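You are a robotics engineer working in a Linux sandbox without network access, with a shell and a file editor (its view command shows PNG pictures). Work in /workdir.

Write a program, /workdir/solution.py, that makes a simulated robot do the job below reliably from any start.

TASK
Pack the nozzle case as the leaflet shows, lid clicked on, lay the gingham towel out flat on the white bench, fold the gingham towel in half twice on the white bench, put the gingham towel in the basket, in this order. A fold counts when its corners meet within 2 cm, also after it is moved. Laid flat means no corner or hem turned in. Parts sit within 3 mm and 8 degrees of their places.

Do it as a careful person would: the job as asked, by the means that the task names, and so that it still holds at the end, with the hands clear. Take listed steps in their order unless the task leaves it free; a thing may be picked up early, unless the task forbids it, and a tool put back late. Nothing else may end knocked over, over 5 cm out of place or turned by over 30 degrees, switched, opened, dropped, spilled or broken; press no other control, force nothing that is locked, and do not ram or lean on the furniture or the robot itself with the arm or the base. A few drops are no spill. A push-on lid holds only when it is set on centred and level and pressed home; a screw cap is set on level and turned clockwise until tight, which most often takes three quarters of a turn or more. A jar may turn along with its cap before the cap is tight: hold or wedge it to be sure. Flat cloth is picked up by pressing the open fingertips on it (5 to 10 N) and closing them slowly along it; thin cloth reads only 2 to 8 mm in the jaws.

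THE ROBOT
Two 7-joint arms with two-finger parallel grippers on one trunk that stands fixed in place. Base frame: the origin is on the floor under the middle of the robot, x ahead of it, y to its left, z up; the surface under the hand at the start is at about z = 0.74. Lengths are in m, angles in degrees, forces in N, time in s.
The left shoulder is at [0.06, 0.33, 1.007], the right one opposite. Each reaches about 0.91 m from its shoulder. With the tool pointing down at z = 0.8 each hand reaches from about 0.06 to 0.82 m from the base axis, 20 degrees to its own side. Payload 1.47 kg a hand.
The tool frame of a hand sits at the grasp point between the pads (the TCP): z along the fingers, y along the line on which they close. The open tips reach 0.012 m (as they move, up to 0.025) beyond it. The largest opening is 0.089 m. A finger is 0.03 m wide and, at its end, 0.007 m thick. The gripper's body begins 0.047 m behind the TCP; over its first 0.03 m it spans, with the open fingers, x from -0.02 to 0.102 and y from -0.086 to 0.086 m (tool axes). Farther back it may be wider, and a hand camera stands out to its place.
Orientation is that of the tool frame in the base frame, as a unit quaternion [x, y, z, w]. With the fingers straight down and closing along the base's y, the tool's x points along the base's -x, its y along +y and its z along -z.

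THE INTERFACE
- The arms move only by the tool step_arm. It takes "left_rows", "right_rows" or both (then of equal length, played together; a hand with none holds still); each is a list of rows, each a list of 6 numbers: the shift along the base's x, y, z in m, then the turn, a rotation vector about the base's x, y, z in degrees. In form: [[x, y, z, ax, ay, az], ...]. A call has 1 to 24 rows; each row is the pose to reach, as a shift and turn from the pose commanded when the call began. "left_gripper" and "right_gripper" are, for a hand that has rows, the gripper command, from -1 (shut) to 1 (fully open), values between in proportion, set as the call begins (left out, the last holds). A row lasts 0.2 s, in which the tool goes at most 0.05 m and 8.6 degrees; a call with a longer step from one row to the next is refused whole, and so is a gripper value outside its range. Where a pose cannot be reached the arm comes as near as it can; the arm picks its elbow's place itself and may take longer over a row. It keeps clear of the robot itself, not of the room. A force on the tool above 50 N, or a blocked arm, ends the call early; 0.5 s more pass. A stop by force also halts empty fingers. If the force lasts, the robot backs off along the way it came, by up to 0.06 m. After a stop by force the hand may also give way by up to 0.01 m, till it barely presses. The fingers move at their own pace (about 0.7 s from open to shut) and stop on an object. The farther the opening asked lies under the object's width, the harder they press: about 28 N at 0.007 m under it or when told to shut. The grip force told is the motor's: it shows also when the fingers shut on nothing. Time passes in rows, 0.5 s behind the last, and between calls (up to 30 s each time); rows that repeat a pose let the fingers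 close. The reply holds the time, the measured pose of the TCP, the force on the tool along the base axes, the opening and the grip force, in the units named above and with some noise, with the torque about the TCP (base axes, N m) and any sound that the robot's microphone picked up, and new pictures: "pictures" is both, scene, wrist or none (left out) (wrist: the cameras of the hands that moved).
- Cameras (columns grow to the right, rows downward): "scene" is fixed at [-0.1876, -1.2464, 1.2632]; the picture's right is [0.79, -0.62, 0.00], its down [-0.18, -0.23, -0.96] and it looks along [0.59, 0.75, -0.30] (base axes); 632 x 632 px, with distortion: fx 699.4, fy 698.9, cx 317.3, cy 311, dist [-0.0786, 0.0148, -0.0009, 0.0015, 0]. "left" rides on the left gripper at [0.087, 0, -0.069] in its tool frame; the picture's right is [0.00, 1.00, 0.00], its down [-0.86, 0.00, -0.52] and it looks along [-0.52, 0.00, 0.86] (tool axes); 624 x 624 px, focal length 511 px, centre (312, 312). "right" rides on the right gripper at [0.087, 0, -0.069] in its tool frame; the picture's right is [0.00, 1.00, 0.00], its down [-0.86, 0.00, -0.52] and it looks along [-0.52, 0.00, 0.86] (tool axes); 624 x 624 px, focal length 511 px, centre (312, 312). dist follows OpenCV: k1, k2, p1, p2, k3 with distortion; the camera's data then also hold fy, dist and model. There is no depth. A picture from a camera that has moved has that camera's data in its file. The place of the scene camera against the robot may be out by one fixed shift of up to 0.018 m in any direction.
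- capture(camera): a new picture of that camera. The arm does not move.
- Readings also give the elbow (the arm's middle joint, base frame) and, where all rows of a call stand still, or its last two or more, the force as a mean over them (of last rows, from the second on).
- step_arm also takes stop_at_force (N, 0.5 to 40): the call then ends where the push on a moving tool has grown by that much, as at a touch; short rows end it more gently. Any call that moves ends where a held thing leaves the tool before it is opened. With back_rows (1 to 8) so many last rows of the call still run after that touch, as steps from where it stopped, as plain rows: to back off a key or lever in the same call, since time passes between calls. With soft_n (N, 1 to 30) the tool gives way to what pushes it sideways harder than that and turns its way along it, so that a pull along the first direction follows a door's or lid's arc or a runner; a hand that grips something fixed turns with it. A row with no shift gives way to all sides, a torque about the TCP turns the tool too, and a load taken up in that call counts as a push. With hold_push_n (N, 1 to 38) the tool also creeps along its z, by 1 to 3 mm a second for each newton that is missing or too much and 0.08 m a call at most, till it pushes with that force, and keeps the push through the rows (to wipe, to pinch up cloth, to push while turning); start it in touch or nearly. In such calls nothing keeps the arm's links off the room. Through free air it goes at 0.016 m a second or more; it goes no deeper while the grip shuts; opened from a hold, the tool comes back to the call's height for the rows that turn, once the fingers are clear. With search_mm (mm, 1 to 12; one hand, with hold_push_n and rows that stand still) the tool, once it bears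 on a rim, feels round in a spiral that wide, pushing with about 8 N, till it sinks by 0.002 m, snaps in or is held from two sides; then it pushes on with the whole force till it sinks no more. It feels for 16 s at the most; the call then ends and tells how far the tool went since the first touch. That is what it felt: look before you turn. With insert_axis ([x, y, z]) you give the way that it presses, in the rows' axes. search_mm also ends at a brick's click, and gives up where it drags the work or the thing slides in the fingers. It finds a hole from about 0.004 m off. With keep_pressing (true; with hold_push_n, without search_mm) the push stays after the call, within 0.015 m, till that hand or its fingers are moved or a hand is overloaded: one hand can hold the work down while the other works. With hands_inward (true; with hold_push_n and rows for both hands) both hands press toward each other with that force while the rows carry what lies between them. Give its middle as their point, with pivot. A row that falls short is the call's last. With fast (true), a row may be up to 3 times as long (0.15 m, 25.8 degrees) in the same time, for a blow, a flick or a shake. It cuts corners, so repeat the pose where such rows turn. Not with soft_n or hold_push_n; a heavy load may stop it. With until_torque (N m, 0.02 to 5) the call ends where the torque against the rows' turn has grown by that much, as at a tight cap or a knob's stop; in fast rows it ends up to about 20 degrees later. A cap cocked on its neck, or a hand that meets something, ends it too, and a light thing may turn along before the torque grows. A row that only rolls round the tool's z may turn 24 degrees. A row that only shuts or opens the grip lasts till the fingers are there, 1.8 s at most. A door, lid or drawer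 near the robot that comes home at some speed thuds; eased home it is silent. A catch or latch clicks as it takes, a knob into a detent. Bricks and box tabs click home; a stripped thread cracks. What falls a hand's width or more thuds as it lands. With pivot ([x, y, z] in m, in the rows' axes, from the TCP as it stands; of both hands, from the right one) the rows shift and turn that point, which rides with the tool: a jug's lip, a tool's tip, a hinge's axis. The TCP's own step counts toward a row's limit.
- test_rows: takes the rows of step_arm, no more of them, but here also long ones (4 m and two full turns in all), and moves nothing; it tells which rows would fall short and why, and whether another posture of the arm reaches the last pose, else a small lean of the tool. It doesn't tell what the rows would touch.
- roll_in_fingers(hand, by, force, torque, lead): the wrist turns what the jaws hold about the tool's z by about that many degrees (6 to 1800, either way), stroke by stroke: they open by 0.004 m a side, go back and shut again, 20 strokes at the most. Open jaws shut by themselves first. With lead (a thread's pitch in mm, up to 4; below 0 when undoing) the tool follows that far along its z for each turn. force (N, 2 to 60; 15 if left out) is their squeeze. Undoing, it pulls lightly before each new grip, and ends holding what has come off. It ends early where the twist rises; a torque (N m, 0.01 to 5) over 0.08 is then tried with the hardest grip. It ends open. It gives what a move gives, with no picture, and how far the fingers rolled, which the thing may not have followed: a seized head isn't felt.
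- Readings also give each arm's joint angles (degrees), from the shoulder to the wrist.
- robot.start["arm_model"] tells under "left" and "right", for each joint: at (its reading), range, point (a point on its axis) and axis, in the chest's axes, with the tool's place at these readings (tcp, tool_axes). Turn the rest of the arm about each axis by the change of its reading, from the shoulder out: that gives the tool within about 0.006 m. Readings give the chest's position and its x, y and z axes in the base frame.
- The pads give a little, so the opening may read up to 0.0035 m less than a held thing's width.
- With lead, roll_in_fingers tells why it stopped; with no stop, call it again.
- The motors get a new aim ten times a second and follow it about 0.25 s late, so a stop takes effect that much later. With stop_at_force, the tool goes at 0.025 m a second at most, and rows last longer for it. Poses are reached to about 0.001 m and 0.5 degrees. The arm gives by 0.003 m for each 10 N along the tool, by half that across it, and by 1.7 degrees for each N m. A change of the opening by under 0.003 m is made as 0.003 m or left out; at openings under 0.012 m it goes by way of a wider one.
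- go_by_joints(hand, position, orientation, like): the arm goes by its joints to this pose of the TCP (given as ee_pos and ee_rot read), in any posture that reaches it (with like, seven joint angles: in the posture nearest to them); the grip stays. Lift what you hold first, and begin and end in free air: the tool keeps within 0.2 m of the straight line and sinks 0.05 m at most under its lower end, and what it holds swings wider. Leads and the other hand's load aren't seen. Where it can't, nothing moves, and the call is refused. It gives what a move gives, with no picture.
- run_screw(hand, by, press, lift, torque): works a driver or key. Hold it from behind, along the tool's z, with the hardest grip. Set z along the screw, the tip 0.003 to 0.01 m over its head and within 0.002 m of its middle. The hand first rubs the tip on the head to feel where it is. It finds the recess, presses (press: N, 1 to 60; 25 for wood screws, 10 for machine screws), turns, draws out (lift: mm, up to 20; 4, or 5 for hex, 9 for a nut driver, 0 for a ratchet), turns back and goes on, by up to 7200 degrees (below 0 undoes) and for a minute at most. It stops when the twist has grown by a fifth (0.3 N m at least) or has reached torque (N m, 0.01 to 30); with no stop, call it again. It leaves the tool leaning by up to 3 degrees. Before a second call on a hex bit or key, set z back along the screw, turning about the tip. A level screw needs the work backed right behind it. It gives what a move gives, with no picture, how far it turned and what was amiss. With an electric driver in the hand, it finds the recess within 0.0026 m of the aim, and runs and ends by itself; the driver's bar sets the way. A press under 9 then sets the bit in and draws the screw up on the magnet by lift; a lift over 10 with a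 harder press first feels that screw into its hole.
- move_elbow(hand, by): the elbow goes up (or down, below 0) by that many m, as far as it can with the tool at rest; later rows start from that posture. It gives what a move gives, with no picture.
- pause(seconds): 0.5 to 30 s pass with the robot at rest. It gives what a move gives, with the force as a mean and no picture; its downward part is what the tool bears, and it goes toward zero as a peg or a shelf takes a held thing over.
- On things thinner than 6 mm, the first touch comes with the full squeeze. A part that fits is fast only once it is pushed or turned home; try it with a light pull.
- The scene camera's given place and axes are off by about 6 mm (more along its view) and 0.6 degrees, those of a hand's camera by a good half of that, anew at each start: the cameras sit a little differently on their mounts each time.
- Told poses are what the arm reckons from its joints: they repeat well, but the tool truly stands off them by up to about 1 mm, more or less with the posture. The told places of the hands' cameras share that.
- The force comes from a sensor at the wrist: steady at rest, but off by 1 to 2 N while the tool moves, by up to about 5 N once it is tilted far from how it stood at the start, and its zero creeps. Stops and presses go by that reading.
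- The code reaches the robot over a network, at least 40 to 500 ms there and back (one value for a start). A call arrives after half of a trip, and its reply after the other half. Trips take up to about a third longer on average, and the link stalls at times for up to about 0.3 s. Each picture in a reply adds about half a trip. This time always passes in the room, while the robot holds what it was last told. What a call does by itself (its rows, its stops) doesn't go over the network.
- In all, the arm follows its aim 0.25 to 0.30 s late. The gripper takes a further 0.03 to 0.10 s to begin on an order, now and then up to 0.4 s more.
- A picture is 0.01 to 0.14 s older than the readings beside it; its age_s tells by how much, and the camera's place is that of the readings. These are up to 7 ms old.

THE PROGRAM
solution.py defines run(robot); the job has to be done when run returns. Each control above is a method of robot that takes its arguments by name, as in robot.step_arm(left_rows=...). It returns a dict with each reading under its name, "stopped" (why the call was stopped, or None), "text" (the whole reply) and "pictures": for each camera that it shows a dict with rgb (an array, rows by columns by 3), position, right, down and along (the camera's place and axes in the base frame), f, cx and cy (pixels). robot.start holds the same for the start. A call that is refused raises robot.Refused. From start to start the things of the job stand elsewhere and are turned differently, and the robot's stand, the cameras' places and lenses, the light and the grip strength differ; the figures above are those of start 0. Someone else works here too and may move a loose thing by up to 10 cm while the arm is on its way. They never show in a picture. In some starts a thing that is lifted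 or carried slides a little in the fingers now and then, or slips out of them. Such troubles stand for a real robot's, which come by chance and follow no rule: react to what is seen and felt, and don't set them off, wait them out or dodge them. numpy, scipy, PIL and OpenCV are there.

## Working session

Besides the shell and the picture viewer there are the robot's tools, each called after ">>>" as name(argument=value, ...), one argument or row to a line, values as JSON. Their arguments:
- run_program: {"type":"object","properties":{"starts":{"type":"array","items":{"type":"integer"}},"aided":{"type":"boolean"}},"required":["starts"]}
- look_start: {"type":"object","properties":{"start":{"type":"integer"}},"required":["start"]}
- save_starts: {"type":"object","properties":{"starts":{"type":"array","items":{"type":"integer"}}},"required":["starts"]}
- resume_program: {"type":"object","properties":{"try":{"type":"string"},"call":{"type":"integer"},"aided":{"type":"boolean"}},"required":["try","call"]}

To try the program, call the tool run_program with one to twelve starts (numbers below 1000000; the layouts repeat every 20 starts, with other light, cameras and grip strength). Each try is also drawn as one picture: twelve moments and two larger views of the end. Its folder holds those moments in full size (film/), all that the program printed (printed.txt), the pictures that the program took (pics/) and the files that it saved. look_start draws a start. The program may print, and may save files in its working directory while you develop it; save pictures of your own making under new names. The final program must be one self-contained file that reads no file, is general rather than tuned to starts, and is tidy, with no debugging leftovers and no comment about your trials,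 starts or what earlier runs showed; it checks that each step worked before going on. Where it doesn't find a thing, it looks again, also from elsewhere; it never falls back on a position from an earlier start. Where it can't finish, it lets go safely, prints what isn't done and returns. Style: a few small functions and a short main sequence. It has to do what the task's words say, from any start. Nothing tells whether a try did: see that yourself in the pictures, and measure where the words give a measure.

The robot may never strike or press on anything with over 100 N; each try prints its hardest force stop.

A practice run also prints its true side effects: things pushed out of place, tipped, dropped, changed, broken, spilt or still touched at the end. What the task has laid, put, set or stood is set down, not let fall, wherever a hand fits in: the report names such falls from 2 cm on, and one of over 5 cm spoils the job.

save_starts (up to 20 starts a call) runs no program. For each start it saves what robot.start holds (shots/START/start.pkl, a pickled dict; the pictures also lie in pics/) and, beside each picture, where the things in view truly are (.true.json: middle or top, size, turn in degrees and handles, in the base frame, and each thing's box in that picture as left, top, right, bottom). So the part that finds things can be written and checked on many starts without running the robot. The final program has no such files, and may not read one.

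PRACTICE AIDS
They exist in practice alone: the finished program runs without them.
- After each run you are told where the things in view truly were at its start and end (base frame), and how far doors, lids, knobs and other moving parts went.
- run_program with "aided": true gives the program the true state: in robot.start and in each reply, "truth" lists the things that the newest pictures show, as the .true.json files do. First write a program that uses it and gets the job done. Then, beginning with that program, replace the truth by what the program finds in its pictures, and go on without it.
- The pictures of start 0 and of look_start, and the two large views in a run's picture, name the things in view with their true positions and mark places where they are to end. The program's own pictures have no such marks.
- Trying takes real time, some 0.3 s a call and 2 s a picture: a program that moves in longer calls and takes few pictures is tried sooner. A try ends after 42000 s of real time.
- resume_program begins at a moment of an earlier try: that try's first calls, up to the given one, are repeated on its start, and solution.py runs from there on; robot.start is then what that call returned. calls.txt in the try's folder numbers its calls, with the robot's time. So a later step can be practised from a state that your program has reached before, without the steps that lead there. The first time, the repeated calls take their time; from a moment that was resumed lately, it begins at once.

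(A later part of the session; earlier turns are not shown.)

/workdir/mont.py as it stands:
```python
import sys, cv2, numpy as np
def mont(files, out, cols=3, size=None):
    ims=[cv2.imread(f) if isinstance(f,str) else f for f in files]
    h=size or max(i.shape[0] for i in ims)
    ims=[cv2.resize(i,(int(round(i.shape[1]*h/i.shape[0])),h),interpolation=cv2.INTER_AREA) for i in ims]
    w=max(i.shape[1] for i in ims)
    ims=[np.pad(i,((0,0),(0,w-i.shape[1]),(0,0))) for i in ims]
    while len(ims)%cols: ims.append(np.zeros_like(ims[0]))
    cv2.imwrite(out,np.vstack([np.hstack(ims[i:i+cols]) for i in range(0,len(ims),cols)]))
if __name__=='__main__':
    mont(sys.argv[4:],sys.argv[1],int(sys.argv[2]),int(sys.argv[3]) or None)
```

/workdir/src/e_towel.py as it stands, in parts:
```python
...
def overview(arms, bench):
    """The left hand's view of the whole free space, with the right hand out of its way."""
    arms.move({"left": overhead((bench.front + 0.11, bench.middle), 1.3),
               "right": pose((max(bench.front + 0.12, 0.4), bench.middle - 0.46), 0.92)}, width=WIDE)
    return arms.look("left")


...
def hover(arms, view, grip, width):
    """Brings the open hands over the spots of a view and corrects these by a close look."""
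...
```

>>> run_program(
  starts=[504,505,506,507,508,509,510,511,512,513,514,515],
  aided=true,
)

```text
start 504: the program ran to its end; ended at 264 s after 150 calls; force stops 0; side effects: nz towel is still touched; picture: runs/015_start504/film.png
truly, at the start (base frame, m): nozzle case middle [0.503, -0.43, 0.76], turned -88.0 degrees; large piping nozzle middle [0.416, -0.369, 0.764], turned -88.0 degrees; large piping nozzle middle [0.353, -0.414, 0.764], turned -88.0 degrees; large piping nozzle middle [0.419, -0.455, 0.764], turned -88.0 degrees; large piping nozzle middle [0.356, -0.5, 0.764], turned -88.0 degrees; small piping nozzle middle [0.351, -0.371, 0.759], turned -88.0 degrees; small piping nozzle middle [0.418, -0.412, 0.759], turned -88.0 degrees; small piping nozzle middle [0.354, -0.457, 0.759], turned -88.0 degrees; small piping nozzle middle [0.421, -0.498, 0.759], turned -88.0 degrees; nozzle case lid middle [0.588, -0.427, 0.769], turned -88.0 degrees; gingham towel middle [0.454, -0.077, 0.762], its own corners [[0.441, -0.053, 0.741], [0.523, -0.2, 0.745], [0.374, -0.182, 0.741], [0.417, 0.093, 0.761]], 21% lying open; white bench top [0.596, -0.055, 0.74], turned -90.0 degrees; basket top [0.484, 0.351, 0.745], turned -87.0 degrees; draining tray middle [0.463, -0.432, 0.744], turned -88.0 degrees; nozzle leaflet middle [0.756, -0.03, 0.873], turned -81.0 degrees
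truly, at the end (base frame, m): nozzle case middle [0.503, -0.43, 0.76], turned -88.0 degrees; large piping nozzle middle [0.416, -0.369, 0.764], turned -88.0 degrees; large piping nozzle middle [0.353, -0.414, 0.764], turned -88.0 degrees; large piping nozzle middle [0.419, -0.455, 0.764], turned -88.0 degrees; large piping nozzle middle [0.356, -0.5, 0.764], turned -88.0 degrees; small piping nozzle middle [0.351, -0.371, 0.759], turned -88.0 degrees; small piping nozzle middle [0.418, -0.412, 0.759], turned -88.0 degrees; small piping nozzle middle [0.354, -0.457, 0.759], turned -88.0 degrees; small piping nozzle middle [0.421, -0.498, 0.759], turned -88.0 degrees; nozzle case lid middle [0.588, -0.427, 0.769], turned -88.0 degrees; gingham towel middle [0.415, -0.013, 0.752], its own corners [[0.362, 0.129, 0.746], [0.356, 0.016, 0.8], [0.392, -0.142, 0.762], [0.363, 0.131, 0.741]], 31% lying open; draining tray middle [0.463, -0.432, 0.744], turned -88.0 degrees; basket middle [0.484, 0.351, 0.762], turned -87.0 degrees; nozzle leaflet middle [0.768, -0.03, 0.873], turned -84.0 degrees
setback stopped in row 8 (left hand): the arm was blocked (forearm on something outside)

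start 505: the program ran to its end; ended at 29 s after 15 calls; force stops 0; side effects: nz towel is still touched; picture: runs/015_start505/film.png
truly, at the start (base frame, m): nozzle case middle [0.551, -0.38, 0.76], turned -90.0 degrees; large piping nozzle middle [0.466, -0.316, 0.764], turned -90.0 degrees; large piping nozzle middle [0.401, -0.359, 0.764], turned -90.0 degrees; large piping nozzle middle [0.466, -0.402, 0.764], turned -90.0 degrees; large piping nozzle middle [0.401, -0.445, 0.764], turned -90.0 degrees; small piping nozzle middle [0.401, -0.316, 0.759], turned -90.0 degrees; small piping nozzle middle [0.466, -0.359, 0.759], turned -90.0 degrees; small piping nozzle middle [0.401, -0.402, 0.759], turned -90.0 degrees; small piping nozzle middle [0.466, -0.445, 0.759], turned -90.0 degrees; nozzle case lid middle [0.636, -0.38, 0.769], turned -90.0 degrees; gingham towel middle [0.504, -0.027, 0.762], its own corners [[0.491, -0.003, 0.741], [0.573, -0.15, 0.745], [0.424, -0.132, 0.741], [0.467, 0.143, 0.761]], 21% lying open; white bench top [0.646, -0.005, 0.74], turned -90.0 degrees; draining tray middle [0.511, -0.38, 0.744], turned -90.0 degrees
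truly, at the end (base frame, m): nozzle case middle [0.551, -0.38, 0.76], turned -90.0 degrees; large piping nozzle middle [0.466, -0.316, 0.764], turned -90.0 degrees; large piping nozzle middle [0.401, -0.359, 0.764], turned -90.0 degrees; large piping nozzle middle [0.466, -0.402, 0.764], turned -90.0 degrees; large piping nozzle middle [0.401, -0.445, 0.764], turned -90.0 degrees; small piping nozzle middle [0.401, -0.316, 0.759], turned -90.0 degrees; small piping nozzle middle [0.466, -0.359, 0.759], turned -90.0 degrees; small piping nozzle middle [0.401, -0.402, 0.759], turned -90.0 degrees; small piping nozzle middle [0.466, -0.445, 0.759], turned -90.0 degrees; nozzle case lid middle [0.636, -0.38, 0.769], turned -90.0 degrees; gingham towel middle [0.504, -0.028, 0.765], its own corners [[0.491, -0.003, 0.741], [0.573, -0.15, 0.744], [0.437, -0.155, 0.79], [0.476, 0.166, 0.741]], 21% lying open; white bench top [0.646, -0.005, 0.74], turned -90.0 degrees; draining tray middle [0.511, -0.38, 0.744], turned -90.0 degrees; basket middle [0.498, 0.419, 0.762], turned -88.0 degrees; nozzle leaflet middle [0.816, -0.026, 0.873], turned -82.0 degrees
setback stopped in row 4 (left hand): the held thing left the tool; the commanded pose i

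start 506: the program ran to its end; ended at 256 s after 109 calls; force stops 0; side effects: none; picture: runs/015_start506/film.png
truly, at the start (base frame, m): nozzle case middle [0.503, -0.208, 0.76], turned -94.0 degrees; large piping nozzle middle [0.423, -0.138, 0.764], turned -94.0 degrees; large piping nozzle middle [0.355, -0.177, 0.764], turned -94.0 degrees; large piping nozzle middle [0.417, -0.224, 0.764], turned -94.0 degrees; large piping nozzle middle [0.35, -0.263, 0.764], turned -94.0 degrees; small piping nozzle middle [0.358, -0.134, 0.759], turned -94.0 degrees; small piping nozzle middle [0.42, -0.181, 0.759], turned -94.0 degrees; small piping nozzle middle [0.352, -0.22, 0.759], turned -94.0 degrees; small piping nozzle middle [0.415, -0.267, 0.759], turned -94.0 degrees; nozzle case lid middle [0.588, -0.213, 0.769], turned -94.0 degrees; gingham towel middle [0.454, 0.123, 0.762], its own corners [[0.441, 0.147, 0.741], [0.523, 0.0, 0.745], [0.374, 0.018, 0.741], [0.417, 0.293, 0.761]], 21% lying open; white bench top [0.596, 0.145, 0.74], turned -90.0 degrees; basket top [0.476, 0.564, 0.745], turned -90.0 degrees; draining tray middle [0.464, -0.205, 0.744], turned -94.0 degrees; nozzle leaflet middle [0.773, 0.165, 0.873], turned -100.0 degrees
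truly, at the end (base frame, m): nozzle case middle [0.503, -0.208, 0.76], turned -94.0 degrees; large piping nozzle middle [0.423, -0.138, 0.764], turned -94.0 degrees; large piping nozzle middle [0.355, -0.177, 0.764], turned -94.0 degrees; large piping nozzle middle [0.417, -0.224, 0.764], turned -94.0 degrees; large piping nozzle middle [0.35, -0.263, 0.764], turned -94.0 degrees; small piping nozzle middle [0.358, -0.134, 0.759], turned -94.0 degrees; small piping nozzle middle [0.42, -0.181, 0.759], turned -94.0 degrees; small piping nozzle middle [0.352, -0.22, 0.759], turned -94.0 degrees; small piping nozzle middle [0.415, -0.267, 0.759], turned -94.0 degrees; nozzle case lid middle [0.588, -0.213, 0.769], turned -94.0 degrees; gingham towel middle [0.478, 0.217, 0.751], its own corners [[0.27, 0.227, 0.751], [0.532, 0.075, 0.749], [0.468, 0.111, 0.745], [0.279, 0.226, 0.748]], 35% lying open; white bench top [0.596, 0.145, 0.74], turned -90.0 degrees; basket top [0.476, 0.564, 0.745], turned -90.0 degrees; nozzle leaflet middle [0.773, 0.165, 0.873], turned -100.0 degrees; draining tray middle [0.464, -0.205, 0.744], turned -94.0 degrees; basket middle [0.476, 0.564, 0.762], turned -90.0 degrees
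setback stopped in row 1 (left hand): the arm was blocked (hand on the other arm); the c

start 507: the program ran to its end; ended at 207 s after 102 calls; force stops 1, the hardest at 55 N; side effects: nz case is still touched; nz towel is still touched; picture: runs/015_start507/film.png
truly, at the start (base frame, m): nozzle case middle [0.501, -0.234, 0.76], turned -92.0 degrees; large piping nozzle middle [0.418, -0.167, 0.764], turned -92.0 degrees; large piping nozzle middle [0.352, -0.208, 0.764], turned -92.0 degrees; large piping nozzle middle [0.415, -0.253, 0.764], turned -92.0 degrees; large piping nozzle middle [0.349, -0.294, 0.764], turned -92.0 degrees; small piping nozzle middle [0.353, -0.165, 0.759], turned -92.0 degrees; small piping nozzle middle [0.417, -0.21, 0.759], turned -92.0 degrees; small piping nozzle middle [0.35, -0.251, 0.759], turned -92.0 degrees; small piping nozzle middle [0.414, -0.296, 0.759], turned -92.0 degrees; nozzle case lid middle [0.586, -0.237, 0.769], turned -92.0 degrees; gingham towel middle [0.454, 0.123, 0.762], its own corners [[0.441, 0.147, 0.741], [0.523, 0.0, 0.745], [0.374, 0.018, 0.741], [0.417, 0.293, 0.761]], 21% lying open; white bench top [0.596, 0.145, 0.74], turned -90.0 degrees; basket top [0.471, 0.506, 0.745], turned -98.0 degrees; draining tray middle [0.461, -0.233, 0.744], turned -92.0 degrees; nozzle leaflet middle [0.778, 0.161, 0.873], turned -90.0 degrees
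truly, at the end (base frame, m): nozzle case middle [0.348, -0.224, 0.777], turned -89.0 degrees; large piping nozzle middle [0.463, -0.152, 0.752], turned -62.0 degrees; large piping nozzle middle [0.304, -0.225, 0.753], turned -103.0 degrees; large piping nozzle middle [0.438, -0.247, 0.764], turned -93.0 degrees; large piping nozzle middle [0.273, -0.309, 0.748], turned 122.0 degrees; small piping nozzle middle [0.417, -0.152, 0.759], turned -70.0 degrees; small piping nozzle middle [0.439, -0.208, 0.759], turned -98.0 degrees; small piping nozzle middle [0.305, -0.254, 0.75], turned -79.0 degrees; small piping nozzle middle [0.435, -0.29, 0.759], turned -92.0 degrees; nozzle case lid middle [0.614, -0.232, 0.769], turned -93.0 degrees; gingham towel middle [0.383, 0.042, 0.755], its own corners [[0.539, 0.218, 0.746], [0.355, -0.197, 0.745], [0.459, -0.149, 0.763], [0.344, 0.292, 0.781]], 46% lying open; white bench top [0.596, 0.145, 0.74], turned -90.0 degrees; basket top [0.471, 0.506, 0.745], turned -98.0 degrees; draining tray middle [0.482, -0.226, 0.744], turned -92.0 degrees; basket middle [0.471, 0.506, 0.762], turned -98.0 degrees; nozzle leaflet middle [0.778, 0.161, 0.873], turned -90.0 degrees
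setback stopped in row 10 (right hand): the force on the tool passed its limit at 55 N (

start 508: the program ran to its end; ended at 211 s after 91 calls; force stops 0; side effects: nz towel is still touched; picture: runs/015_start508/film.png
truly, at the start (base frame, m): nozzle case middle [0.501, -0.28, 0.76], turned -90.0 degrees; large piping nozzle middle [0.416, -0.216, 0.764], turned -90.0 degrees; large piping nozzle middle [0.351, -0.259, 0.764], turned -90.0 degrees; large piping nozzle middle [0.416, -0.302, 0.764], turned -90.0 degrees; large piping nozzle middle [0.351, -0.345, 0.764], turned -90.0 degrees; small piping nozzle middle [0.351, -0.216, 0.759], turned -90.0 degrees; small piping nozzle middle [0.416, -0.259, 0.759], turned -90.0 degrees; small piping nozzle middle [0.351, -0.302, 0.759], turned -90.0 degrees; small piping nozzle middle [0.416, -0.345, 0.759], turned -90.0 degrees; nozzle case lid middle [0.586, -0.28, 0.769], turned -90.0 degrees; gingham towel middle [0.454, 0.073, 0.762], its own corners [[0.441, 0.097, 0.741], [0.523, -0.05, 0.745], [0.374, -0.032, 0.741], [0.417, 0.243, 0.761]], 21% lying open; white bench top [0.596, 0.095, 0.74], turned -90.0 degrees; basket top [0.427, 0.479, 0.745], turned -92.0 degrees; draining tray middle [0.461, -0.28, 0.744], turned -90.0 degrees; nozzle leaflet middle [0.785, 0.098, 0.873], turned -98.0 degrees; basket middle [0.427, 0.479, 0.762], turned -92.0 degrees
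truly, at the end (base frame, m): nozzle case middle [0.501, -0.28, 0.76], turned -90.0 degrees; large piping nozzle middle [0.416, -0.216, 0.764], turned -90.0 degrees; large piping nozzle middle [0.416, -0.302, 0.764], turned -90.0 degrees; large piping nozzle middle [0.351, -0.345, 0.764], turned -90.0 degrees; small piping nozzle middle [0.351, -0.216, 0.759], turned -90.0 degrees; small piping nozzle middle [0.416, -0.259, 0.759], turned -90.0 degrees; small piping nozzle middle [0.351, -0.302, 0.759], turned -90.0 degrees; small piping nozzle middle [0.416, -0.345, 0.759], turned -90.0 degrees; nozzle case lid middle [0.586, -0.28, 0.769], turned -90.0 degrees; gingham towel middle [0.392, 0.126, 0.76], its own corners [[0.482, 0.343, 0.762], [0.48, -0.072, 0.742], [0.389, -0.113, 0.744], [0.376, 0.304, 0.849]], 53% lying open; draining tray middle [0.461, -0.28, 0.744], turned -90.0 degrees; basket middle [0.427, 0.479, 0.762], turned -92.0 degrees
setback stopped in row 3 (right hand): the held thing left the tool; the commanded pose

start 509: the program ran to its end; ended at 251 s after 136 calls; force stops 1, the hardest at 58 N; side effects: none; picture: runs/015_start509/film.png
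truly, at the start (base frame, m): nozzle case middle [0.552, -0.368, 0.76], turned -88.0 degrees; large piping nozzle middle [0.465, -0.306, 0.764], turned -88.0 degrees; large piping nozzle middle [0.401, -0.352, 0.764], turned -88.0 degrees; large piping nozzle middle [0.468, -0.392, 0.764], turned -88.0 degrees; large piping nozzle middle [0.405, -0.438, 0.764], turned -88.0 degrees; small piping nozzle middle [0.4, -0.309, 0.759], turned -88.0 degrees; small piping nozzle middle [0.466, -0.349, 0.759], turned -88.0 degrees; small piping nozzle middle [0.403, -0.395, 0.759], turned -88.0 degrees; small piping nozzle middle [0.47, -0.435, 0.759], turned -88.0 degrees; nozzle case lid middle [0.637, -0.364, 0.769], turned -88.0 degrees; gingham towel middle [0.504, -0.027, 0.762], its own corners [[0.491, -0.003, 0.741], [0.573, -0.15, 0.745], [0.424, -0.132, 0.741], [0.467, 0.143, 0.761]], 21% lying open; white bench top [0.646, -0.005, 0.74], turned -90.0 degrees; draining tray middle [0.512, -0.369, 0.744], turned -88.0 degrees
truly, at the end (base frame, m): nozzle case middle [0.552, -0.368, 0.76], turned -88.0 degrees; large piping nozzle middle [0.465, -0.306, 0.764], turned -88.0 degrees; large piping nozzle middle [0.401, -0.352, 0.764], turned -88.0 degrees; large piping nozzle middle [0.468, -0.392, 0.764], turned -88.0 degrees; large piping nozzle middle [0.405, -0.438, 0.764], turned -88.0 degrees; small piping nozzle middle [0.4, -0.309, 0.759], turned -88.0 degrees; small piping nozzle middle [0.466, -0.349, 0.759], turned -88.0 degrees; small piping nozzle middle [0.403, -0.395, 0.759], turned -88.0 degrees; small piping nozzle middle [0.47, -0.435, 0.759], turned -88.0 degrees; nozzle case lid middle [0.637, -0.364, 0.769], turned -88.0 degrees; gingham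 towel middle [0.414, -0.008, 0.743], its own corners [[0.382, 0.219, 0.743], [0.335, -0.234, 0.746], [0.324, -0.239, 0.741], [0.354, 0.217, 0.759]], 51% lying open; white bench top [0.646, -0.005, 0.74], turned -90.0 degrees; draining tray middle [0.512, -0.369, 0.744], turned -88.0 degrees; basket middle [0.512, 0.389, 0.762], turned -90.0 degrees; nozzle leaflet middle [0.823, 0.026, 0.873], turned -91.0 degrees
setback stopped in row 5 (right hand): the force on the tool passed its limit at 58 N (t

start 510: the program ran to its end; ended at 217 s after 98 calls; force stops 1, the hardest at 54 N; side effects: nz basket is still touched; nz towel is still touched; picture: runs/015_start510/film.png
truly, at the start (base frame, m): nozzle case middle [0.554, -0.278, 0.76], turned -92.0 degrees; large piping nozzle middle [0.472, -0.21, 0.764], turned -92.0 degrees; large piping nozzle middle [0.405, -0.25, 0.764], turned -92.0 degrees; large piping nozzle middle [0.468, -0.296, 0.764], turned -92.0 degrees; large piping nozzle middle [0.401, -0.336, 0.764], turned -92.0 degrees; small piping nozzle middle [0.407, -0.207, 0.759], turned -92.0 degrees; small piping nozzle middle [0.47, -0.253, 0.759], turned -92.0 degrees; small piping nozzle middle [0.403, -0.293, 0.759], turned -92.0 degrees; small piping nozzle middle [0.466, -0.339, 0.759], turned -92.0 degrees; nozzle case lid middle [0.639, -0.281, 0.769], turned -92.0 degrees; gingham towel middle [0.504, 0.073, 0.762], its own corners [[0.491, 0.097, 0.741], [0.573, -0.05, 0.745], [0.424, -0.032, 0.741], [0.467, 0.243, 0.761]], 21% lying open; white bench top [0.646, 0.095, 0.74], turned -90.0 degrees; draining tray middle [0.514, -0.276, 0.744], turned -92.0 degrees; nozzle leaflet middle [0.805, 0.079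, 0.873], turned -83.0 degrees
truly, at the end (base frame, m): nozzle case middle [0.554, -0.278, 0.76], turned -92.0 degrees; large piping nozzle middle [0.472, -0.215, 0.764], turned -94.0 degrees; large piping nozzle middle [0.405, -0.25, 0.764], turned -92.0 degrees; large piping nozzle middle [0.468, -0.296, 0.764], turned -92.0 degrees; large piping nozzle middle [0.401, -0.336, 0.764], turned -92.0 degrees; small piping nozzle middle [0.445, -0.233, 0.759], turned -136.0 degrees; small piping nozzle middle [0.47, -0.253, 0.759], turned -92.0 degrees; small piping nozzle middle [0.403, -0.293, 0.759], turned -92.0 degrees; small piping nozzle middle [0.466, -0.339, 0.759], turned -92.0 degrees; nozzle case lid middle [0.639, -0.282, 0.769], turned -92.0 degrees; gingham towel middle [0.635, 0.119, 0.755], its own corners [[0.48, 0.268, 0.741], [0.646, -0.144, 0.757], [0.505, 0.023, 0.741], [0.663, 0.33, 0.779]], 48% lying open; white bench top [0.646, 0.095, 0.74], turned -90.0 degrees; basket middle [0.523, 0.446, 0.762], turned -84.0 degrees; draining tray middle [0.514, -0.276, 0.744], turned -92.0 degrees; purple t-shirt middle [0.828, 0.532, 0.776], its own corners (two of the hem, then the upper outer ends) [[0.835, 0.453, 0.745], [0.825, 0.526, 0.745], [0.927, 0.582, 0.745], [0.752, 0.477, 0.745]], the middle of its top edge [0.852, 0.617, 0.749], 20% lying open; washing tub middle [0.838, 0.529, 0.782], turned 0.0 degrees
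setback stopped in row 12 (left hand): the force on the tool passed its limit at 54 N (t

start 511: the program ran to its end; ended at 281 s after 144 calls; force stops 1, the hardest at 67 N; side effects: none; picture: runs/015_start511/film.png
truly, at the start (base frame, m): nozzle case middle [0.501, -0.28, 0.76], turned -90.0 degrees; large piping nozzle middle [0.416, -0.216, 0.764], turned -90.0 degrees; large piping nozzle middle [0.351, -0.259, 0.764], turned -90.0 degrees; large piping nozzle middle [0.416, -0.302, 0.764], turned -90.0 degrees; large piping nozzle middle [0.351, -0.345, 0.764], turned -90.0 degrees; small piping nozzle middle [0.351, -0.216, 0.759], turned -90.0 degrees; small piping nozzle middle [0.416, -0.259, 0.759], turned -90.0 degrees; small piping nozzle middle [0.351, -0.302, 0.759], turned -90.0 degrees; small piping nozzle middle [0.416, -0.345, 0.759], turned -90.0 degrees; nozzle case lid middle [0.586, -0.28, 0.769], turned -90.0 degrees; gingham towel middle [0.454, 0.073, 0.762], its own corners [[0.441, 0.097, 0.741], [0.523, -0.05, 0.745], [0.374, -0.032, 0.741], [0.417, 0.243, 0.761]], 21% lying open; white bench top [0.596, 0.095, 0.74], turned -90.0 degrees; basket top [0.441, 0.454, 0.745], turned -99.0 degrees; draining tray middle [0.461, -0.28, 0.744], turned -90.0 degrees
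truly, at the end (base frame, m): nozzle case middle [0.501, -0.28, 0.76], turned -90.0 degrees; large piping nozzle middle [0.416, -0.216, 0.764], turned -90.0 degrees; large piping nozzle middle [0.351, -0.259, 0.764], turned -90.0 degrees; large piping nozzle middle [0.416, -0.302, 0.764], turned -90.0 degrees; large piping nozzle middle [0.351, -0.345, 0.764], turned -90.0 degrees; small piping nozzle middle [0.351, -0.216, 0.759], turned -90.0 degrees; small piping nozzle middle [0.416, -0.259, 0.759], turned -90.0 degrees; small piping nozzle middle [0.351, -0.302, 0.759], turned -90.0 degrees; small piping nozzle middle [0.416, -0.345, 0.759], turned -90.0 degrees; nozzle case lid middle [0.586, -0.28, 0.769], turned -90.0 degrees; gingham towel middle [0.477, 0.087, 0.743], its own corners [[0.535, 0.319, 0.741], [0.552, -0.145, 0.741], [0.537, -0.141, 0.743], [0.517, 0.298, 0.75]], 46% lying open; white bench top [0.596, 0.095, 0.74], turned -90.0 degrees; basket top [0.441, 0.454, 0.745], turned -99.0 degrees; draining tray middle [0.461, -0.28, 0.744], turned -90.0 degrees; basket middle [0.441, 0.454, 0.762], turned -99.0 degrees; nozzle leaflet middle [0.78, 0.11, 0.873], turned -105.0 degrees
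setback stopped in row 5 (left hand): the force on the tool passed its limit at 67 N (th

start 512: the program ran to its end; ended at 86 s after 37 calls; force stops 0; side effects: nz towel is still touched; picture: runs/015_start512/film.png
truly, at the start (base frame, m): nozzle case middle [0.605, -0.347, 0.76], turned -91.0 degrees; large piping nozzle middle [0.521, -0.281, 0.764], turned -91.0 degrees; large piping nozzle middle [0.455, -0.323, 0.764], turned -91.0 degrees; large piping nozzle middle [0.52, -0.367, 0.764], turned -91.0 degrees; large piping nozzle middle [0.454, -0.409, 0.764], turned -91.0 degrees; small piping nozzle middle [0.456, -0.28, 0.759], turned -91.0 degrees; small piping nozzle middle [0.52, -0.324, 0.759], turned -91.0 degrees; small piping nozzle middle [0.455, -0.366, 0.759], turned -91.0 degrees; small piping nozzle middle [0.519, -0.41, 0.759], turned -91.0 degrees; nozzle case lid middle [0.69, -0.348, 0.769], turned -91.0 degrees; gingham towel middle [0.554, -0.027, 0.762], its own corners [[0.541, -0.003, 0.741], [0.623, -0.15, 0.745], [0.474, -0.132, 0.741], [0.517, 0.143, 0.761]], 21% lying open; white bench top [0.696, -0.005, 0.74], turned -90.0 degrees; draining tray middle [0.565, -0.346, 0.744], turned -91.0 degrees; basket middle [0.534, 0.402, 0.762], turned -83.0 degrees
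truly, at the end (base frame, m): nozzle case middle [0.605, -0.347, 0.76], turned -91.0 degrees; large piping nozzle middle [0.521, -0.281, 0.764], turned -91.0 degrees; large piping nozzle middle [0.455, -0.323, 0.764], turned -91.0 degrees; large piping nozzle middle [0.52, -0.367, 0.764], turned -91.0 degrees; large piping nozzle middle [0.454, -0.409, 0.764], turned -91.0 degrees; small piping nozzle middle [0.456, -0.28, 0.759], turned -91.0 degrees; small piping nozzle middle [0.52, -0.324, 0.759], turned -91.0 degrees; small piping nozzle middle [0.455, -0.366, 0.759], turned -91.0 degrees; small piping nozzle middle [0.519, -0.41, 0.759], turned -91.0 degrees; nozzle case lid middle [0.69, -0.348, 0.769], turned -91.0 degrees; gingham towel middle [0.566, -0.161, 0.83], its own corners [[0.6, 0.003, 0.751], [0.529, -0.239, 0.807], [0.563, -0.243, 1.024], [0.653, -0.065, 0.754]], 21% lying open; white bench top [0.696, -0.005, 0.74], turned -90.0 degrees; basket top [0.534, 0.402, 0.745], turned -83.0 degrees; draining tray middle [0.565, -0.346, 0.744], turned -91.0 degrees; basket middle [0.534, 0.402, 0.762], turned -83.0 degrees; nozzle leaflet middle [0.863, -0.004, 0.873], turned -85.0 degrees
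setback stopped in row 7 (left hand): the held thing left the tool; the commanded pose i

start 513: the program ran to its end; ended at 300 s after 150 calls; force stops 2, the hardest at 59 N; side effects: none; picture: runs/015_start513/film.png
truly, at the start (base frame, m): nozzle case middle [0.453, -0.385, 0.76], turned -93.0 degrees; large piping nozzle middle [0.372, -0.316, 0.764], turned -93.0 degrees; large piping nozzle middle [0.305, -0.355, 0.764], turned -93.0 degrees; large piping nozzle middle [0.367, -0.402, 0.764], turned -93.0 degrees; large piping nozzle middle [0.3, -0.441, 0.764], turned -93.0 degrees; small piping nozzle middle [0.307, -0.312, 0.759], turned -93.0 degrees; small piping nozzle middle [0.37, -0.359, 0.759], turned -93.0 degrees; small piping nozzle middle [0.302, -0.398, 0.759], turned -93.0 degrees; small piping nozzle middle [0.365, -0.445, 0.759], turned -93.0 degrees; nozzle case lid middle [0.538, -0.39, 0.769], turned -93.0 degrees; gingham towel middle [0.404, -0.027, 0.762], its own corners [[0.391, -0.003, 0.741], [0.473, -0.15, 0.745], [0.324, -0.132, 0.741], [0.367, 0.143, 0.761]], 21% lying open; white bench top [0.546, -0.005, 0.74], turned -90.0 degrees; basket top [0.399, 0.371, 0.745], turned -89.0 degrees; nozzle leaflet middle [0.716, -0.041, 0.873], turned -84.0 degrees; draining tray middle [0.413, -0.383, 0.744], turned -93.0 degrees; basket middle [0.399, 0.371, 0.762], turned -89.0 degrees
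truly, at the end (base frame, m): nozzle case middle [0.453, -0.385, 0.76], turned -93.0 degrees; large piping nozzle middle [0.372, -0.316, 0.764], turned -93.0 degrees; large piping nozzle middle [0.305, -0.355, 0.764], turned -93.0 degrees; large piping nozzle middle [0.367, -0.402, 0.764], turned -93.0 degrees; large piping nozzle middle [0.3, -0.441, 0.764], turned -93.0 degrees; small piping nozzle middle [0.307, -0.312, 0.759], turned -93.0 degrees; small piping nozzle middle [0.37, -0.359, 0.759], turned -93.0 degrees; small piping nozzle middle [0.302, -0.398, 0.759], turned -93.0 degrees; small piping nozzle middle [0.365, -0.445, 0.759], turned -93.0 degrees; nozzle case lid middle [0.538, -0.39, 0.769], turned -93.0 degrees; gingham towel middle [0.433, 0.0, 0.747], its own corners [[0.431, 0.078, 0.761], [0.317, -0.19, 0.744], [0.298, -0.19, 0.744], [0.436, 0.142, 0.741]], 41% lying open; white bench top [0.546, -0.005, 0.74], turned -90.0 degrees; basket top [0.399, 0.371, 0.745], turned -89.0 degrees; nozzle leaflet middle [0.732, -0.047, 0.873], turned -89.0 degrees; draining tray middle [0.413, -0.383, 0.744], turned -93.0 degrees; basket middle [0.399, 0.371, 0.762], turned -89.0 degrees
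setback stopped in row 5 (left hand): the force on the tool passed its limit at 59 N (th

start 514: the program ran to its end; ended at 106 s after 55 calls; force stops 0; side effects: nz towel is still touched; picture: runs/015_start514/film.png
truly, at the start (base frame, m): nozzle case middle [0.651, -0.28, 0.76], turned -90.0 degrees; large piping nozzle middle [0.566, -0.216, 0.764], turned -90.0 degrees; large piping nozzle middle [0.501, -0.259, 0.764], turned -90.0 degrees; large piping nozzle middle [0.566, -0.302, 0.764], turned -90.0 degrees; large piping nozzle middle [0.501, -0.345, 0.764], turned -90.0 degrees; small piping nozzle middle [0.501, -0.216, 0.759], turned -90.0 degrees; small piping nozzle middle [0.566, -0.259, 0.759], turned -90.0 degrees; small piping nozzle middle [0.501, -0.302, 0.759], turned -90.0 degrees; small piping nozzle middle [0.566, -0.345, 0.759], turned -90.0 degrees; nozzle case lid middle [0.736, -0.28, 0.769], turned -90.0 degrees; gingham towel middle [0.604, 0.073, 0.762], its own corners [[0.591, 0.097, 0.741], [0.673, -0.05, 0.745], [0.524, -0.032, 0.741], [0.567, 0.243, 0.761]], 21% lying open; white bench top [0.746, 0.095, 0.74], turned -90.0 degrees; basket top [0.591, 0.497, 0.745], turned -88.0 degrees; draining tray middle [0.611, -0.28, 0.744], turned -90.0 degrees
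truly, at the end (base frame, m): nozzle case middle [0.651, -0.28, 0.76], turned -90.0 degrees; large piping nozzle middle [0.566, -0.216, 0.764], turned -90.0 degrees; large piping nozzle middle [0.501, -0.259, 0.764], turned -90.0 degrees; large piping nozzle middle [0.566, -0.302, 0.764], turned -90.0 degrees; large piping nozzle middle [0.501, -0.345, 0.764], turned -90.0 degrees; small piping nozzle middle [0.501, -0.216, 0.759], turned -90.0 degrees; small piping nozzle middle [0.566, -0.259, 0.759], turned -90.0 degrees; small piping nozzle middle [0.501, -0.302, 0.759], turned -90.0 degrees; small piping nozzle middle [0.566, -0.345, 0.759], turned -90.0 degrees; nozzle case lid middle [0.736, -0.28, 0.769], turned -90.0 degrees; gingham towel middle [0.528, 0.11, 0.754], its own corners [[0.623, 0.218, 0.744], [0.659, -0.066, 0.741], [0.522, -0.112, 0.832], [0.466, 0.292, 0.741]], 55% lying open; white bench top [0.746, 0.095, 0.74], turned -90.0 degrees; basket top [0.591, 0.497, 0.745], turned -88.0 degrees; basket middle [0.591, 0.497, 0.762], turned -88.0 degrees; draining tray middle [0.611, -0.28, 0.744], turned -90.0 degrees
setback stopped in row 3 (left hand): the held thing left the tool; the commanded pose i

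start 515: the program ran to its end; ended at 84 s after 50 calls; force stops 3, the hardest at 75 N; side effects: none; picture: runs/015_start515/film.png
truly, at the start (base frame, m): nozzle case middle [0.501, -0.28, 0.76], turned -90.0 degrees; large piping nozzle middle [0.416, -0.216, 0.764], turned -90.0 degrees; large piping nozzle middle [0.351, -0.259, 0.764], turned -90.0 degrees; large piping nozzle middle [0.416, -0.302, 0.764], turned -90.0 degrees; large piping nozzle middle [0.351, -0.345, 0.764], turned -90.0 degrees; small piping nozzle middle [0.351, -0.216, 0.759], turned -90.0 degrees; small piping nozzle middle [0.416, -0.259, 0.759], turned -90.0 degrees; small piping nozzle middle [0.351, -0.302, 0.759], turned -90.0 degrees; small piping nozzle middle [0.416, -0.345, 0.759], turned -90.0 degrees; nozzle case lid middle [0.586, -0.28, 0.769], turned -90.0 degrees; gingham towel middle [0.454, 0.073, 0.762], its own corners [[0.441, 0.097, 0.741], [0.523, -0.05, 0.745], [0.374, -0.032, 0.741], [0.417, 0.243, 0.761]], 21% lying open; white bench top [0.596, 0.095, 0.74], turned -90.0 degrees; basket top [0.471, 0.496, 0.745], turned -87.0 degrees; draining tray middle [0.461, -0.28, 0.744], turned -90.0 degrees
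truly, at the end (base frame, m): nozzle case middle [0.501, -0.28, 0.76], turned -90.0 degrees; large piping nozzle middle [0.416, -0.216, 0.764], turned -90.0 degrees; large piping nozzle middle [0.351, -0.259, 0.764], turned -90.0 degrees; large piping nozzle middle [0.416, -0.302, 0.764], turned -90.0 degrees; large piping nozzle middle [0.351, -0.345, 0.764], turned -90.0 degrees; small piping nozzle middle [0.351, -0.216, 0.759], turned -90.0 degrees; small piping nozzle middle [0.416, -0.259, 0.759], turned -90.0 degrees; small piping nozzle middle [0.351, -0.302, 0.759], turned -90.0 degrees; small piping nozzle middle [0.416, -0.345, 0.759], turned -90.0 degrees; nozzle case lid middle [0.586, -0.28, 0.769], turned -90.0 degrees; gingham towel middle [0.443, 0.127, 0.744], its own corners [[0.539, 0.384, 0.763], [0.635, -0.066, 0.741], [0.353, -0.07, 0.741], [0.315, 0.31, 0.756]], 84% lying open; white bench top [0.596, 0.095, 0.74], turned -90.0 degrees; basket top [0.465, 0.508, 0.745], turned -94.0 degrees; basket middle [0.465, 0.508, 0.762], turned -94.0 degrees; nozzle leaflet middle [0.813, 0.062, 0.873], turned -88.0 degrees; draining tray middle [0.461, -0.28, 0.744], turned -90.0 degrees
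setback stopped in row 2 (left hand): the held thing left the tool; the commanded pose i
```

```bash
cd /workdir && python3 sumcloth.py 015 | cut -c1-250
```

```text
504 s4.4/6.4 g295 
   spread0f1 [410 250 339 183] [20 26 10 16] 0.631 T[333 216 410 139] z42 (-8,-4|0.71) (-11,-2|0.70) s6.4/11.6 g355 
   spread1f-1 [399 254 469 267] [12 4 14 5] 0.829 T[401 255 470 267] z26 s3.2/4.4 g388 
   spread2f1 [469 197 430 248] [3 11 22 16] 0.766 T[419 171 471 216] z35 s2.8/2.8 g442 
   spread3n1 [453 299 471 303] [8 9 6 4] 0.916 T[466 306 453 300] z21 s2.8/10.0 g445 
   spread4n-1 [471 265 477 275] [4 4 4 4] 0.880 T[450 236 473 271] z16 s2.4/2.8 d[19 17 -1 -4] 
   fold1 [467 143 480 142] [13 7 7 4] 0.496 T[0, -1, 5][4, 9, 2] z27 s2.4 d[-10 -2 -2 -9] STOP:(left hand): the arm was blocked (forearm on somethi SETBACK stopped in row 8 (left hand): the arm was blocked (f END max275 z71
505 s5.0/1.7 STOP:(left hand): the held thing left the tool; the comma SETBACK stopped in row 4 (left hand): the held thing left th END max331 z103
506 s6.0/3.2 g204 
   spread0f1 [212 223 177 206] [19 23 6 0] 0.302 T[273 193 254 78] z44 (-3,2|0.36) (-5,5|0.73) s4.4/2.8 g182 
   spread1f-1 [195 203 135 134] [3 3 15 24] 0.186 T[390 287 297 190] z40 s5.5/2.3 g187 
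   spread2f1 [223 130 144 185] [7 24 16 0] 0.190 T[223 121 283 127] z39 s3.2/8.0 g196 
   spread3f-1 [197 247 111 170] [20 3 4 4] 0.198 T[273 305 255 179] z47 s5.3/0.0 s2.1/2.8 g148 
   spread4f1 [69 252 103 213] [8 3 21 10] 0.142 T[221 73 302 9] z49 STOP:(left hand): the arm was blocked (hand on the other  SETBACK stopped in row 1 (left hand): the arm was blocked (h END max303 z49
507 s2.7/2.7 g330 
   spread0n1 [358 282 410 268] [32 12 23 3] 0.807 T[325 246 392 276] z33 (2,5|0.78) s4.0/2.7 g353 
   spread1f1 [416 221 375 302] [1 21 10 10] 0.697 T[367 161 413 297] z36 (-6,-1|0.77) s2.7/8.8 g359 
   spread2f-1 [405 248 453 259] [15 6 15 3] 0.780 T[385 203 449 230] z34 s2.1/4.8 g418 
   spread3f1 [450 181 466 267] [2 15 18 3] 0.774 T[419 174 448 225] z39 s4.0/18.9 g480 STOP: (right hand): the force on the tool passed its limi SETBACK stopped in row 10 (right hand): the force on the too END max490 z68
508 s4.8/6.4 g316 
   spread0f1 [417 229 358 235] [9 14 15 13] 0.654 T[341 194 410 205] z44 (-9,0|0.79) (-11,-4|0.66) s4.0/4.0 g352 
   spread1f-1 [377 165 393 211] [21 10 23 3] 0.500 T[401 128 379 149] z38 (-5,0|0.71) s8.4/2.4 g363 
   spread2f1 [423 270 430 195] [16 6 10 14] 0.733 T[431 278 424 149] z34 (-12,-1|0.75) s3.6/2.8 g445 
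   spread3f-1 [404 192 438 192] [23 13 6 3] 0.565 T[442 108 410 136] z33 (-12,-10|0.68) s4.0/4.8 STOP:(right hand): the held thing left the tool; the comm SETBACK stopped in row 3 (right hand): the held thing left t END max466 z123
509 s3.6/2.9 g317 
   spread0f1 [453 297 360 177] [27 5 2 23] 0.731 T[388 292 448 124] z38 (-3,2|0.47) (-3,1|0.76) s6.8/3.6 g385 
   spread1f-1 [448 230 470 195] [7 6 7 17] 0.734 T[443 210 455 167] z32 s4.0/2.9 g468 
   spread2f1 [470 299 464 234] [4 6 1 6] 0.846 T[444 300 472 194] z22 s2.9/2.9 g440 
   spread3n1 [464 303 464 257] [7 6 2 12] 0.883 T[463 307 464 232] z20 s2.9/7.9 g463 
   spread4n-1 [470 259 484 260] [6 4 6 2] 0.860 T[443 233 472 235] z26 s2.9/2.9 d[20 17 -3 0] 
   fold1 [460 143 482 145] [13 6 8 4] 0.492 T[28, 2, -16][11, 5, 5] z32 STOP:(right hand): the force on the tool passed its limit SETBACK stopped in row 5 (right hand): the force on the tool END max462 z32
510 s5.2/2.9 g323 
   spread0f1 [388 286 378 256] [35 6 4 20] 0.721 T[410 288 429 149] z39 (-11,3|0.64) s6.7/2.9 g406 
   spread1f-1 [420 222 401 260] [10 16 7 4] 0.686 T[429 187 342 258] z28 s1.7/3.2 g481 
   spread2f1 [195 263 58 351] [6 32 1 30] 0.262 T[371 263 181 259] z40 (-9,-3|0.74) s5.2/6.7 g300 
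   spread3f-1 [337 233 143 288] [1 12 18 32] 0.397 T[331 178 284 275] z37 s6.1/3.5 g479 STOP: (left hand): the force on the tool passed its limit SETBACK stopped in row 12 (left hand): the force on the tool END max475 z68
511 s6.0/1.7 g312 
   spread0n1 [393 285 409 270] [27 19 22 26] 0.879 T[367 251 380 228] z27 s4.1/4.1 g391 
   spread1f1 [473 273 458 226] [2 4 17 18] 0.828 T[395 259 473 188] z21 s2.4/2.9 g441 
   spread2n1 [463 310 459 280] [2 8 9 5] 0.906 T[451 299 463 252] z30 s2.9/2.9 g436 
   spread3n-1 [474 284 477 268] [5 2 2 8] 0.901 T[454 255 474 254] z17 s2.9/2.9 g438 
   spread4n1 [477 270 473 261] [5 5 6 11] 0.894 T[460 279 451 230] z17 s2.9/2.9 d[13 13 -21 -19] 
   fold1 [479 130 464 141] [3 9 9 7] 0.455 T[18, 21, -9][15, -4, -2] z30 STOP:(left hand): the force on the tool passed its limit  SETBACK stopped in row 5 (left hand): the force on the tool  END max464 z30
512 s5.6/1.7 g320 
   spread0f1 [313 232 397 272] [41 17 22 17] 0.686 T[394 235 409 132] z36 s3.6/2.8 STOP:(left hand): the held thing left the tool; the comma SETBACK stopped in row 7 (left hand): the held thing left th END max369 z323
513 s5.3/2.5 g319 
   spread0f1 [341 292 396 276] [43 6 7 16] 0.767 T[412 289 427 121] z35 (-10,3|0.51) STOP:(left hand): the force on the tool passed its limit  (-3,2|0.54) s8.4/2.8 g422 
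   spread1f-1 [451 245 441 260] [12 8 7 3] 0.774 T[445 209 412 252] z28 s0.9/1.5 s3.1/3.1 g452 
   spread2f1 [394 309 431 206] [16 7 2 8] 0.753 T[408 309 351 89] z32 s6.5/2.8 g421 
   spread3f-1 [414 261 394 277] [19 6 7 7] 0.737 T[407 223 325 263] z24 s4.0/9.9 g403 
   spread4f1 [399 311 434 218] [14 5 2 21] 0.797 T[396 313 328 192] z36 s3.1/2.8 d[25 16 -18 1] 
   fold1 [375 155 430 120] [28 5 2 20] 0.405 T[-5, -64, 20][19, 0, 0] z42 STOP:(left hand): the force on the tool passed its limit  SETBACK stopped in row 5 (left hand): the force on the tool  END max360 z42
514 s4.8/6.0 g313 
   spread0f1 [350 302 408 222] [45 5 6 12] 0.690 T[408 302 407 86] z47 (-8,-1|0.80) s4.0/2.9 g411 
   spread1f-1 [426 226 372 166] [17 3 22 6] 0.573 T[414 153 279 188] z48 (-3,-1|0.68) s5.6/10.0 STOP:(left hand): the held thing left the tool; the comma SETBACK stopped in row 3 (left hand): the held thing left th END max418 z96
515 s6.8/1.4 g317 
   spread0n1 [404 306 466 247] [12 24 8 1] 0.850 T[382 282 457 236] z38 STOP:(left hand): the force on the tool passed its limit  STOP:(left hand): the force on the tool passed its limit  STOP:(left hand): the force on the tool passed its limit  STOP
```

```bash
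cd /workdir && python3 - <<'E'
from dev import *
ims=[]
for s in (504,509,511,513):
    d=f'runs/015_start{s}'
    fs=sorted(glob.glob(d+'/*overview.png')); h=sorted(glob.glob(d+'/*hover.png'))[0]
    k=[i for i,f in enumerate(fs) if f<h][-1]
    for f in fs[k:k+6]:
        im=cv2.imread(f)[10:430,20:604]; im=np.clip(im*(215/np.percentile(im,95)),0,255).astype(np.uint8); cv2.putText(im,f'{s} {os.path.basename(f)[:3]}',(5,25),0,0.9,(255,0,0),2); ims.append(im)
mont(ims,'v/a.png',6,230)
E
grep -n "STOP" runs/015_start5{09,11,13,15}/log.txt | grep -v "changed by" | cut -c1-330
```

```text
runs/015_start509/log.txt:180:    251.2 l[0.485, 0.0897, 0.8117]y89 F[0.5, 0.1, -3.1] o0.0 e[0.18, 0.28, 1.27] r[0.4767, -0.1122, 0.8102]y264 F[-0.6, 0.1, -2.7] o0.0 e[0.17, -0.29, 1.28]   STOP stopped in row 5 (right hand): the force on the tool passed its limit at 58 N (the readings are from after the
runs/015_start511/log.txt:188:    280.3 l[0.4167, 0.1833, 0.8146]y98 F[-0.4, 0.4, -2.8] o0.0 e[0.11, 0.31, 1.3] r[0.4294, -0.0217, 0.8147]y272 F[-2.0, 0.7, -3.6] o0.0 e[0.15, -0.25, 1.28]   STOP stopped in row 5 (left hand): the force on the tool passed its limit at 67 N (the readings are from after the 
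runs/015_start513/log.txt:52:    62.9 l[0.5997, 0.1738, 0.7951]y83 F[0.5, 0.6, 0.0] o45.0 e[0.25, 0.29, 1.23] r[0.5511, -0.1887, 0.7886]y263 F[0.4, 0.0, -1.3] o44.3 e[0.24, -0.38, 1.24]   STOP stopped in row 3 (left hand): the force on the tool passed its limit at 50 N (the readings are from after the 
runs/015_start513/log.txt:205:    299.5 l[0.5056, 0.0825, 0.8108]y82 F[0.1, 0.6, -2.9] o0.0 e[0.19, 0.27, 1.27] r[0.4784, -0.1128, 0.8066]y256 F[-0.6, 1.4, -4.5] o0.0 e[0.2, -0.34, 1.27]   STOP stopped in row 5 (left hand): the force on the tool passed its limit at 59 N (the readings are from after the 
runs/015_start515/log.txt:52:    55.5 l[0.5223, 0.3711, 0.8084]y100 F[-1.9, -0.5, 5.7] o45.7 e[0.18, 0.3, 1.28] r[0.5984, -0.0548, 0.7856]y280 F[0.0, -0.3, -2.2] o44.6 e[0.24, -0.2, 1.2]   STOP stopped in row 3 (left hand): the force on the tool passed its limit at 70 N (the readings are from after the 
runs/015_start515/log.txt:64:    68.7 l[0.5249, 0.3727, 0.8084]y101 F[-1.1, -0.2, 6.8] o46.4 e[0.18, 0.29, 1.27] r[0.6022, -0.0542, 0.7907]y280 F[1.3, 0.8, -0.9] o45.7 e[0.24, -0.2, 1.2]   STOP stopped in row 3 (left hand): the force on the tool passed its limit at 75 N (the readings are from after the 
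runs/015_start515/log.txt:77:    82.3 l[0.5321, 0.3736, 0.8016]y101 F[0.6, -0.8, -1.5] o46.4 e[0.19, 0.29, 1.27] r[0.6014, -0.0545, 0.7773]y281 F[0.4, 0.7, 0.2] o44.6 e[0.24, -0.19, 1.2]   STOP stopped in row 3 (left hand): the force on the tool passed its limit at 50 N (the readings are from after the 
runs/015_start515/log.txt:80:    84.4 l[0.5161, 0.3713, 0.8355]y100 F[-0.1, 0.1, -0.1] o29.2 e[0.16, 0.3, 1.29] r[0.6014, -0.0539, 0.8381]y281 F[0.2, -0.1, 0.0] o29.5 e[0.23, -0.2, 1.22]   STOP stopped in row 2 (left hand): the held thing left the tool; the commanded pose is now the measured one
```

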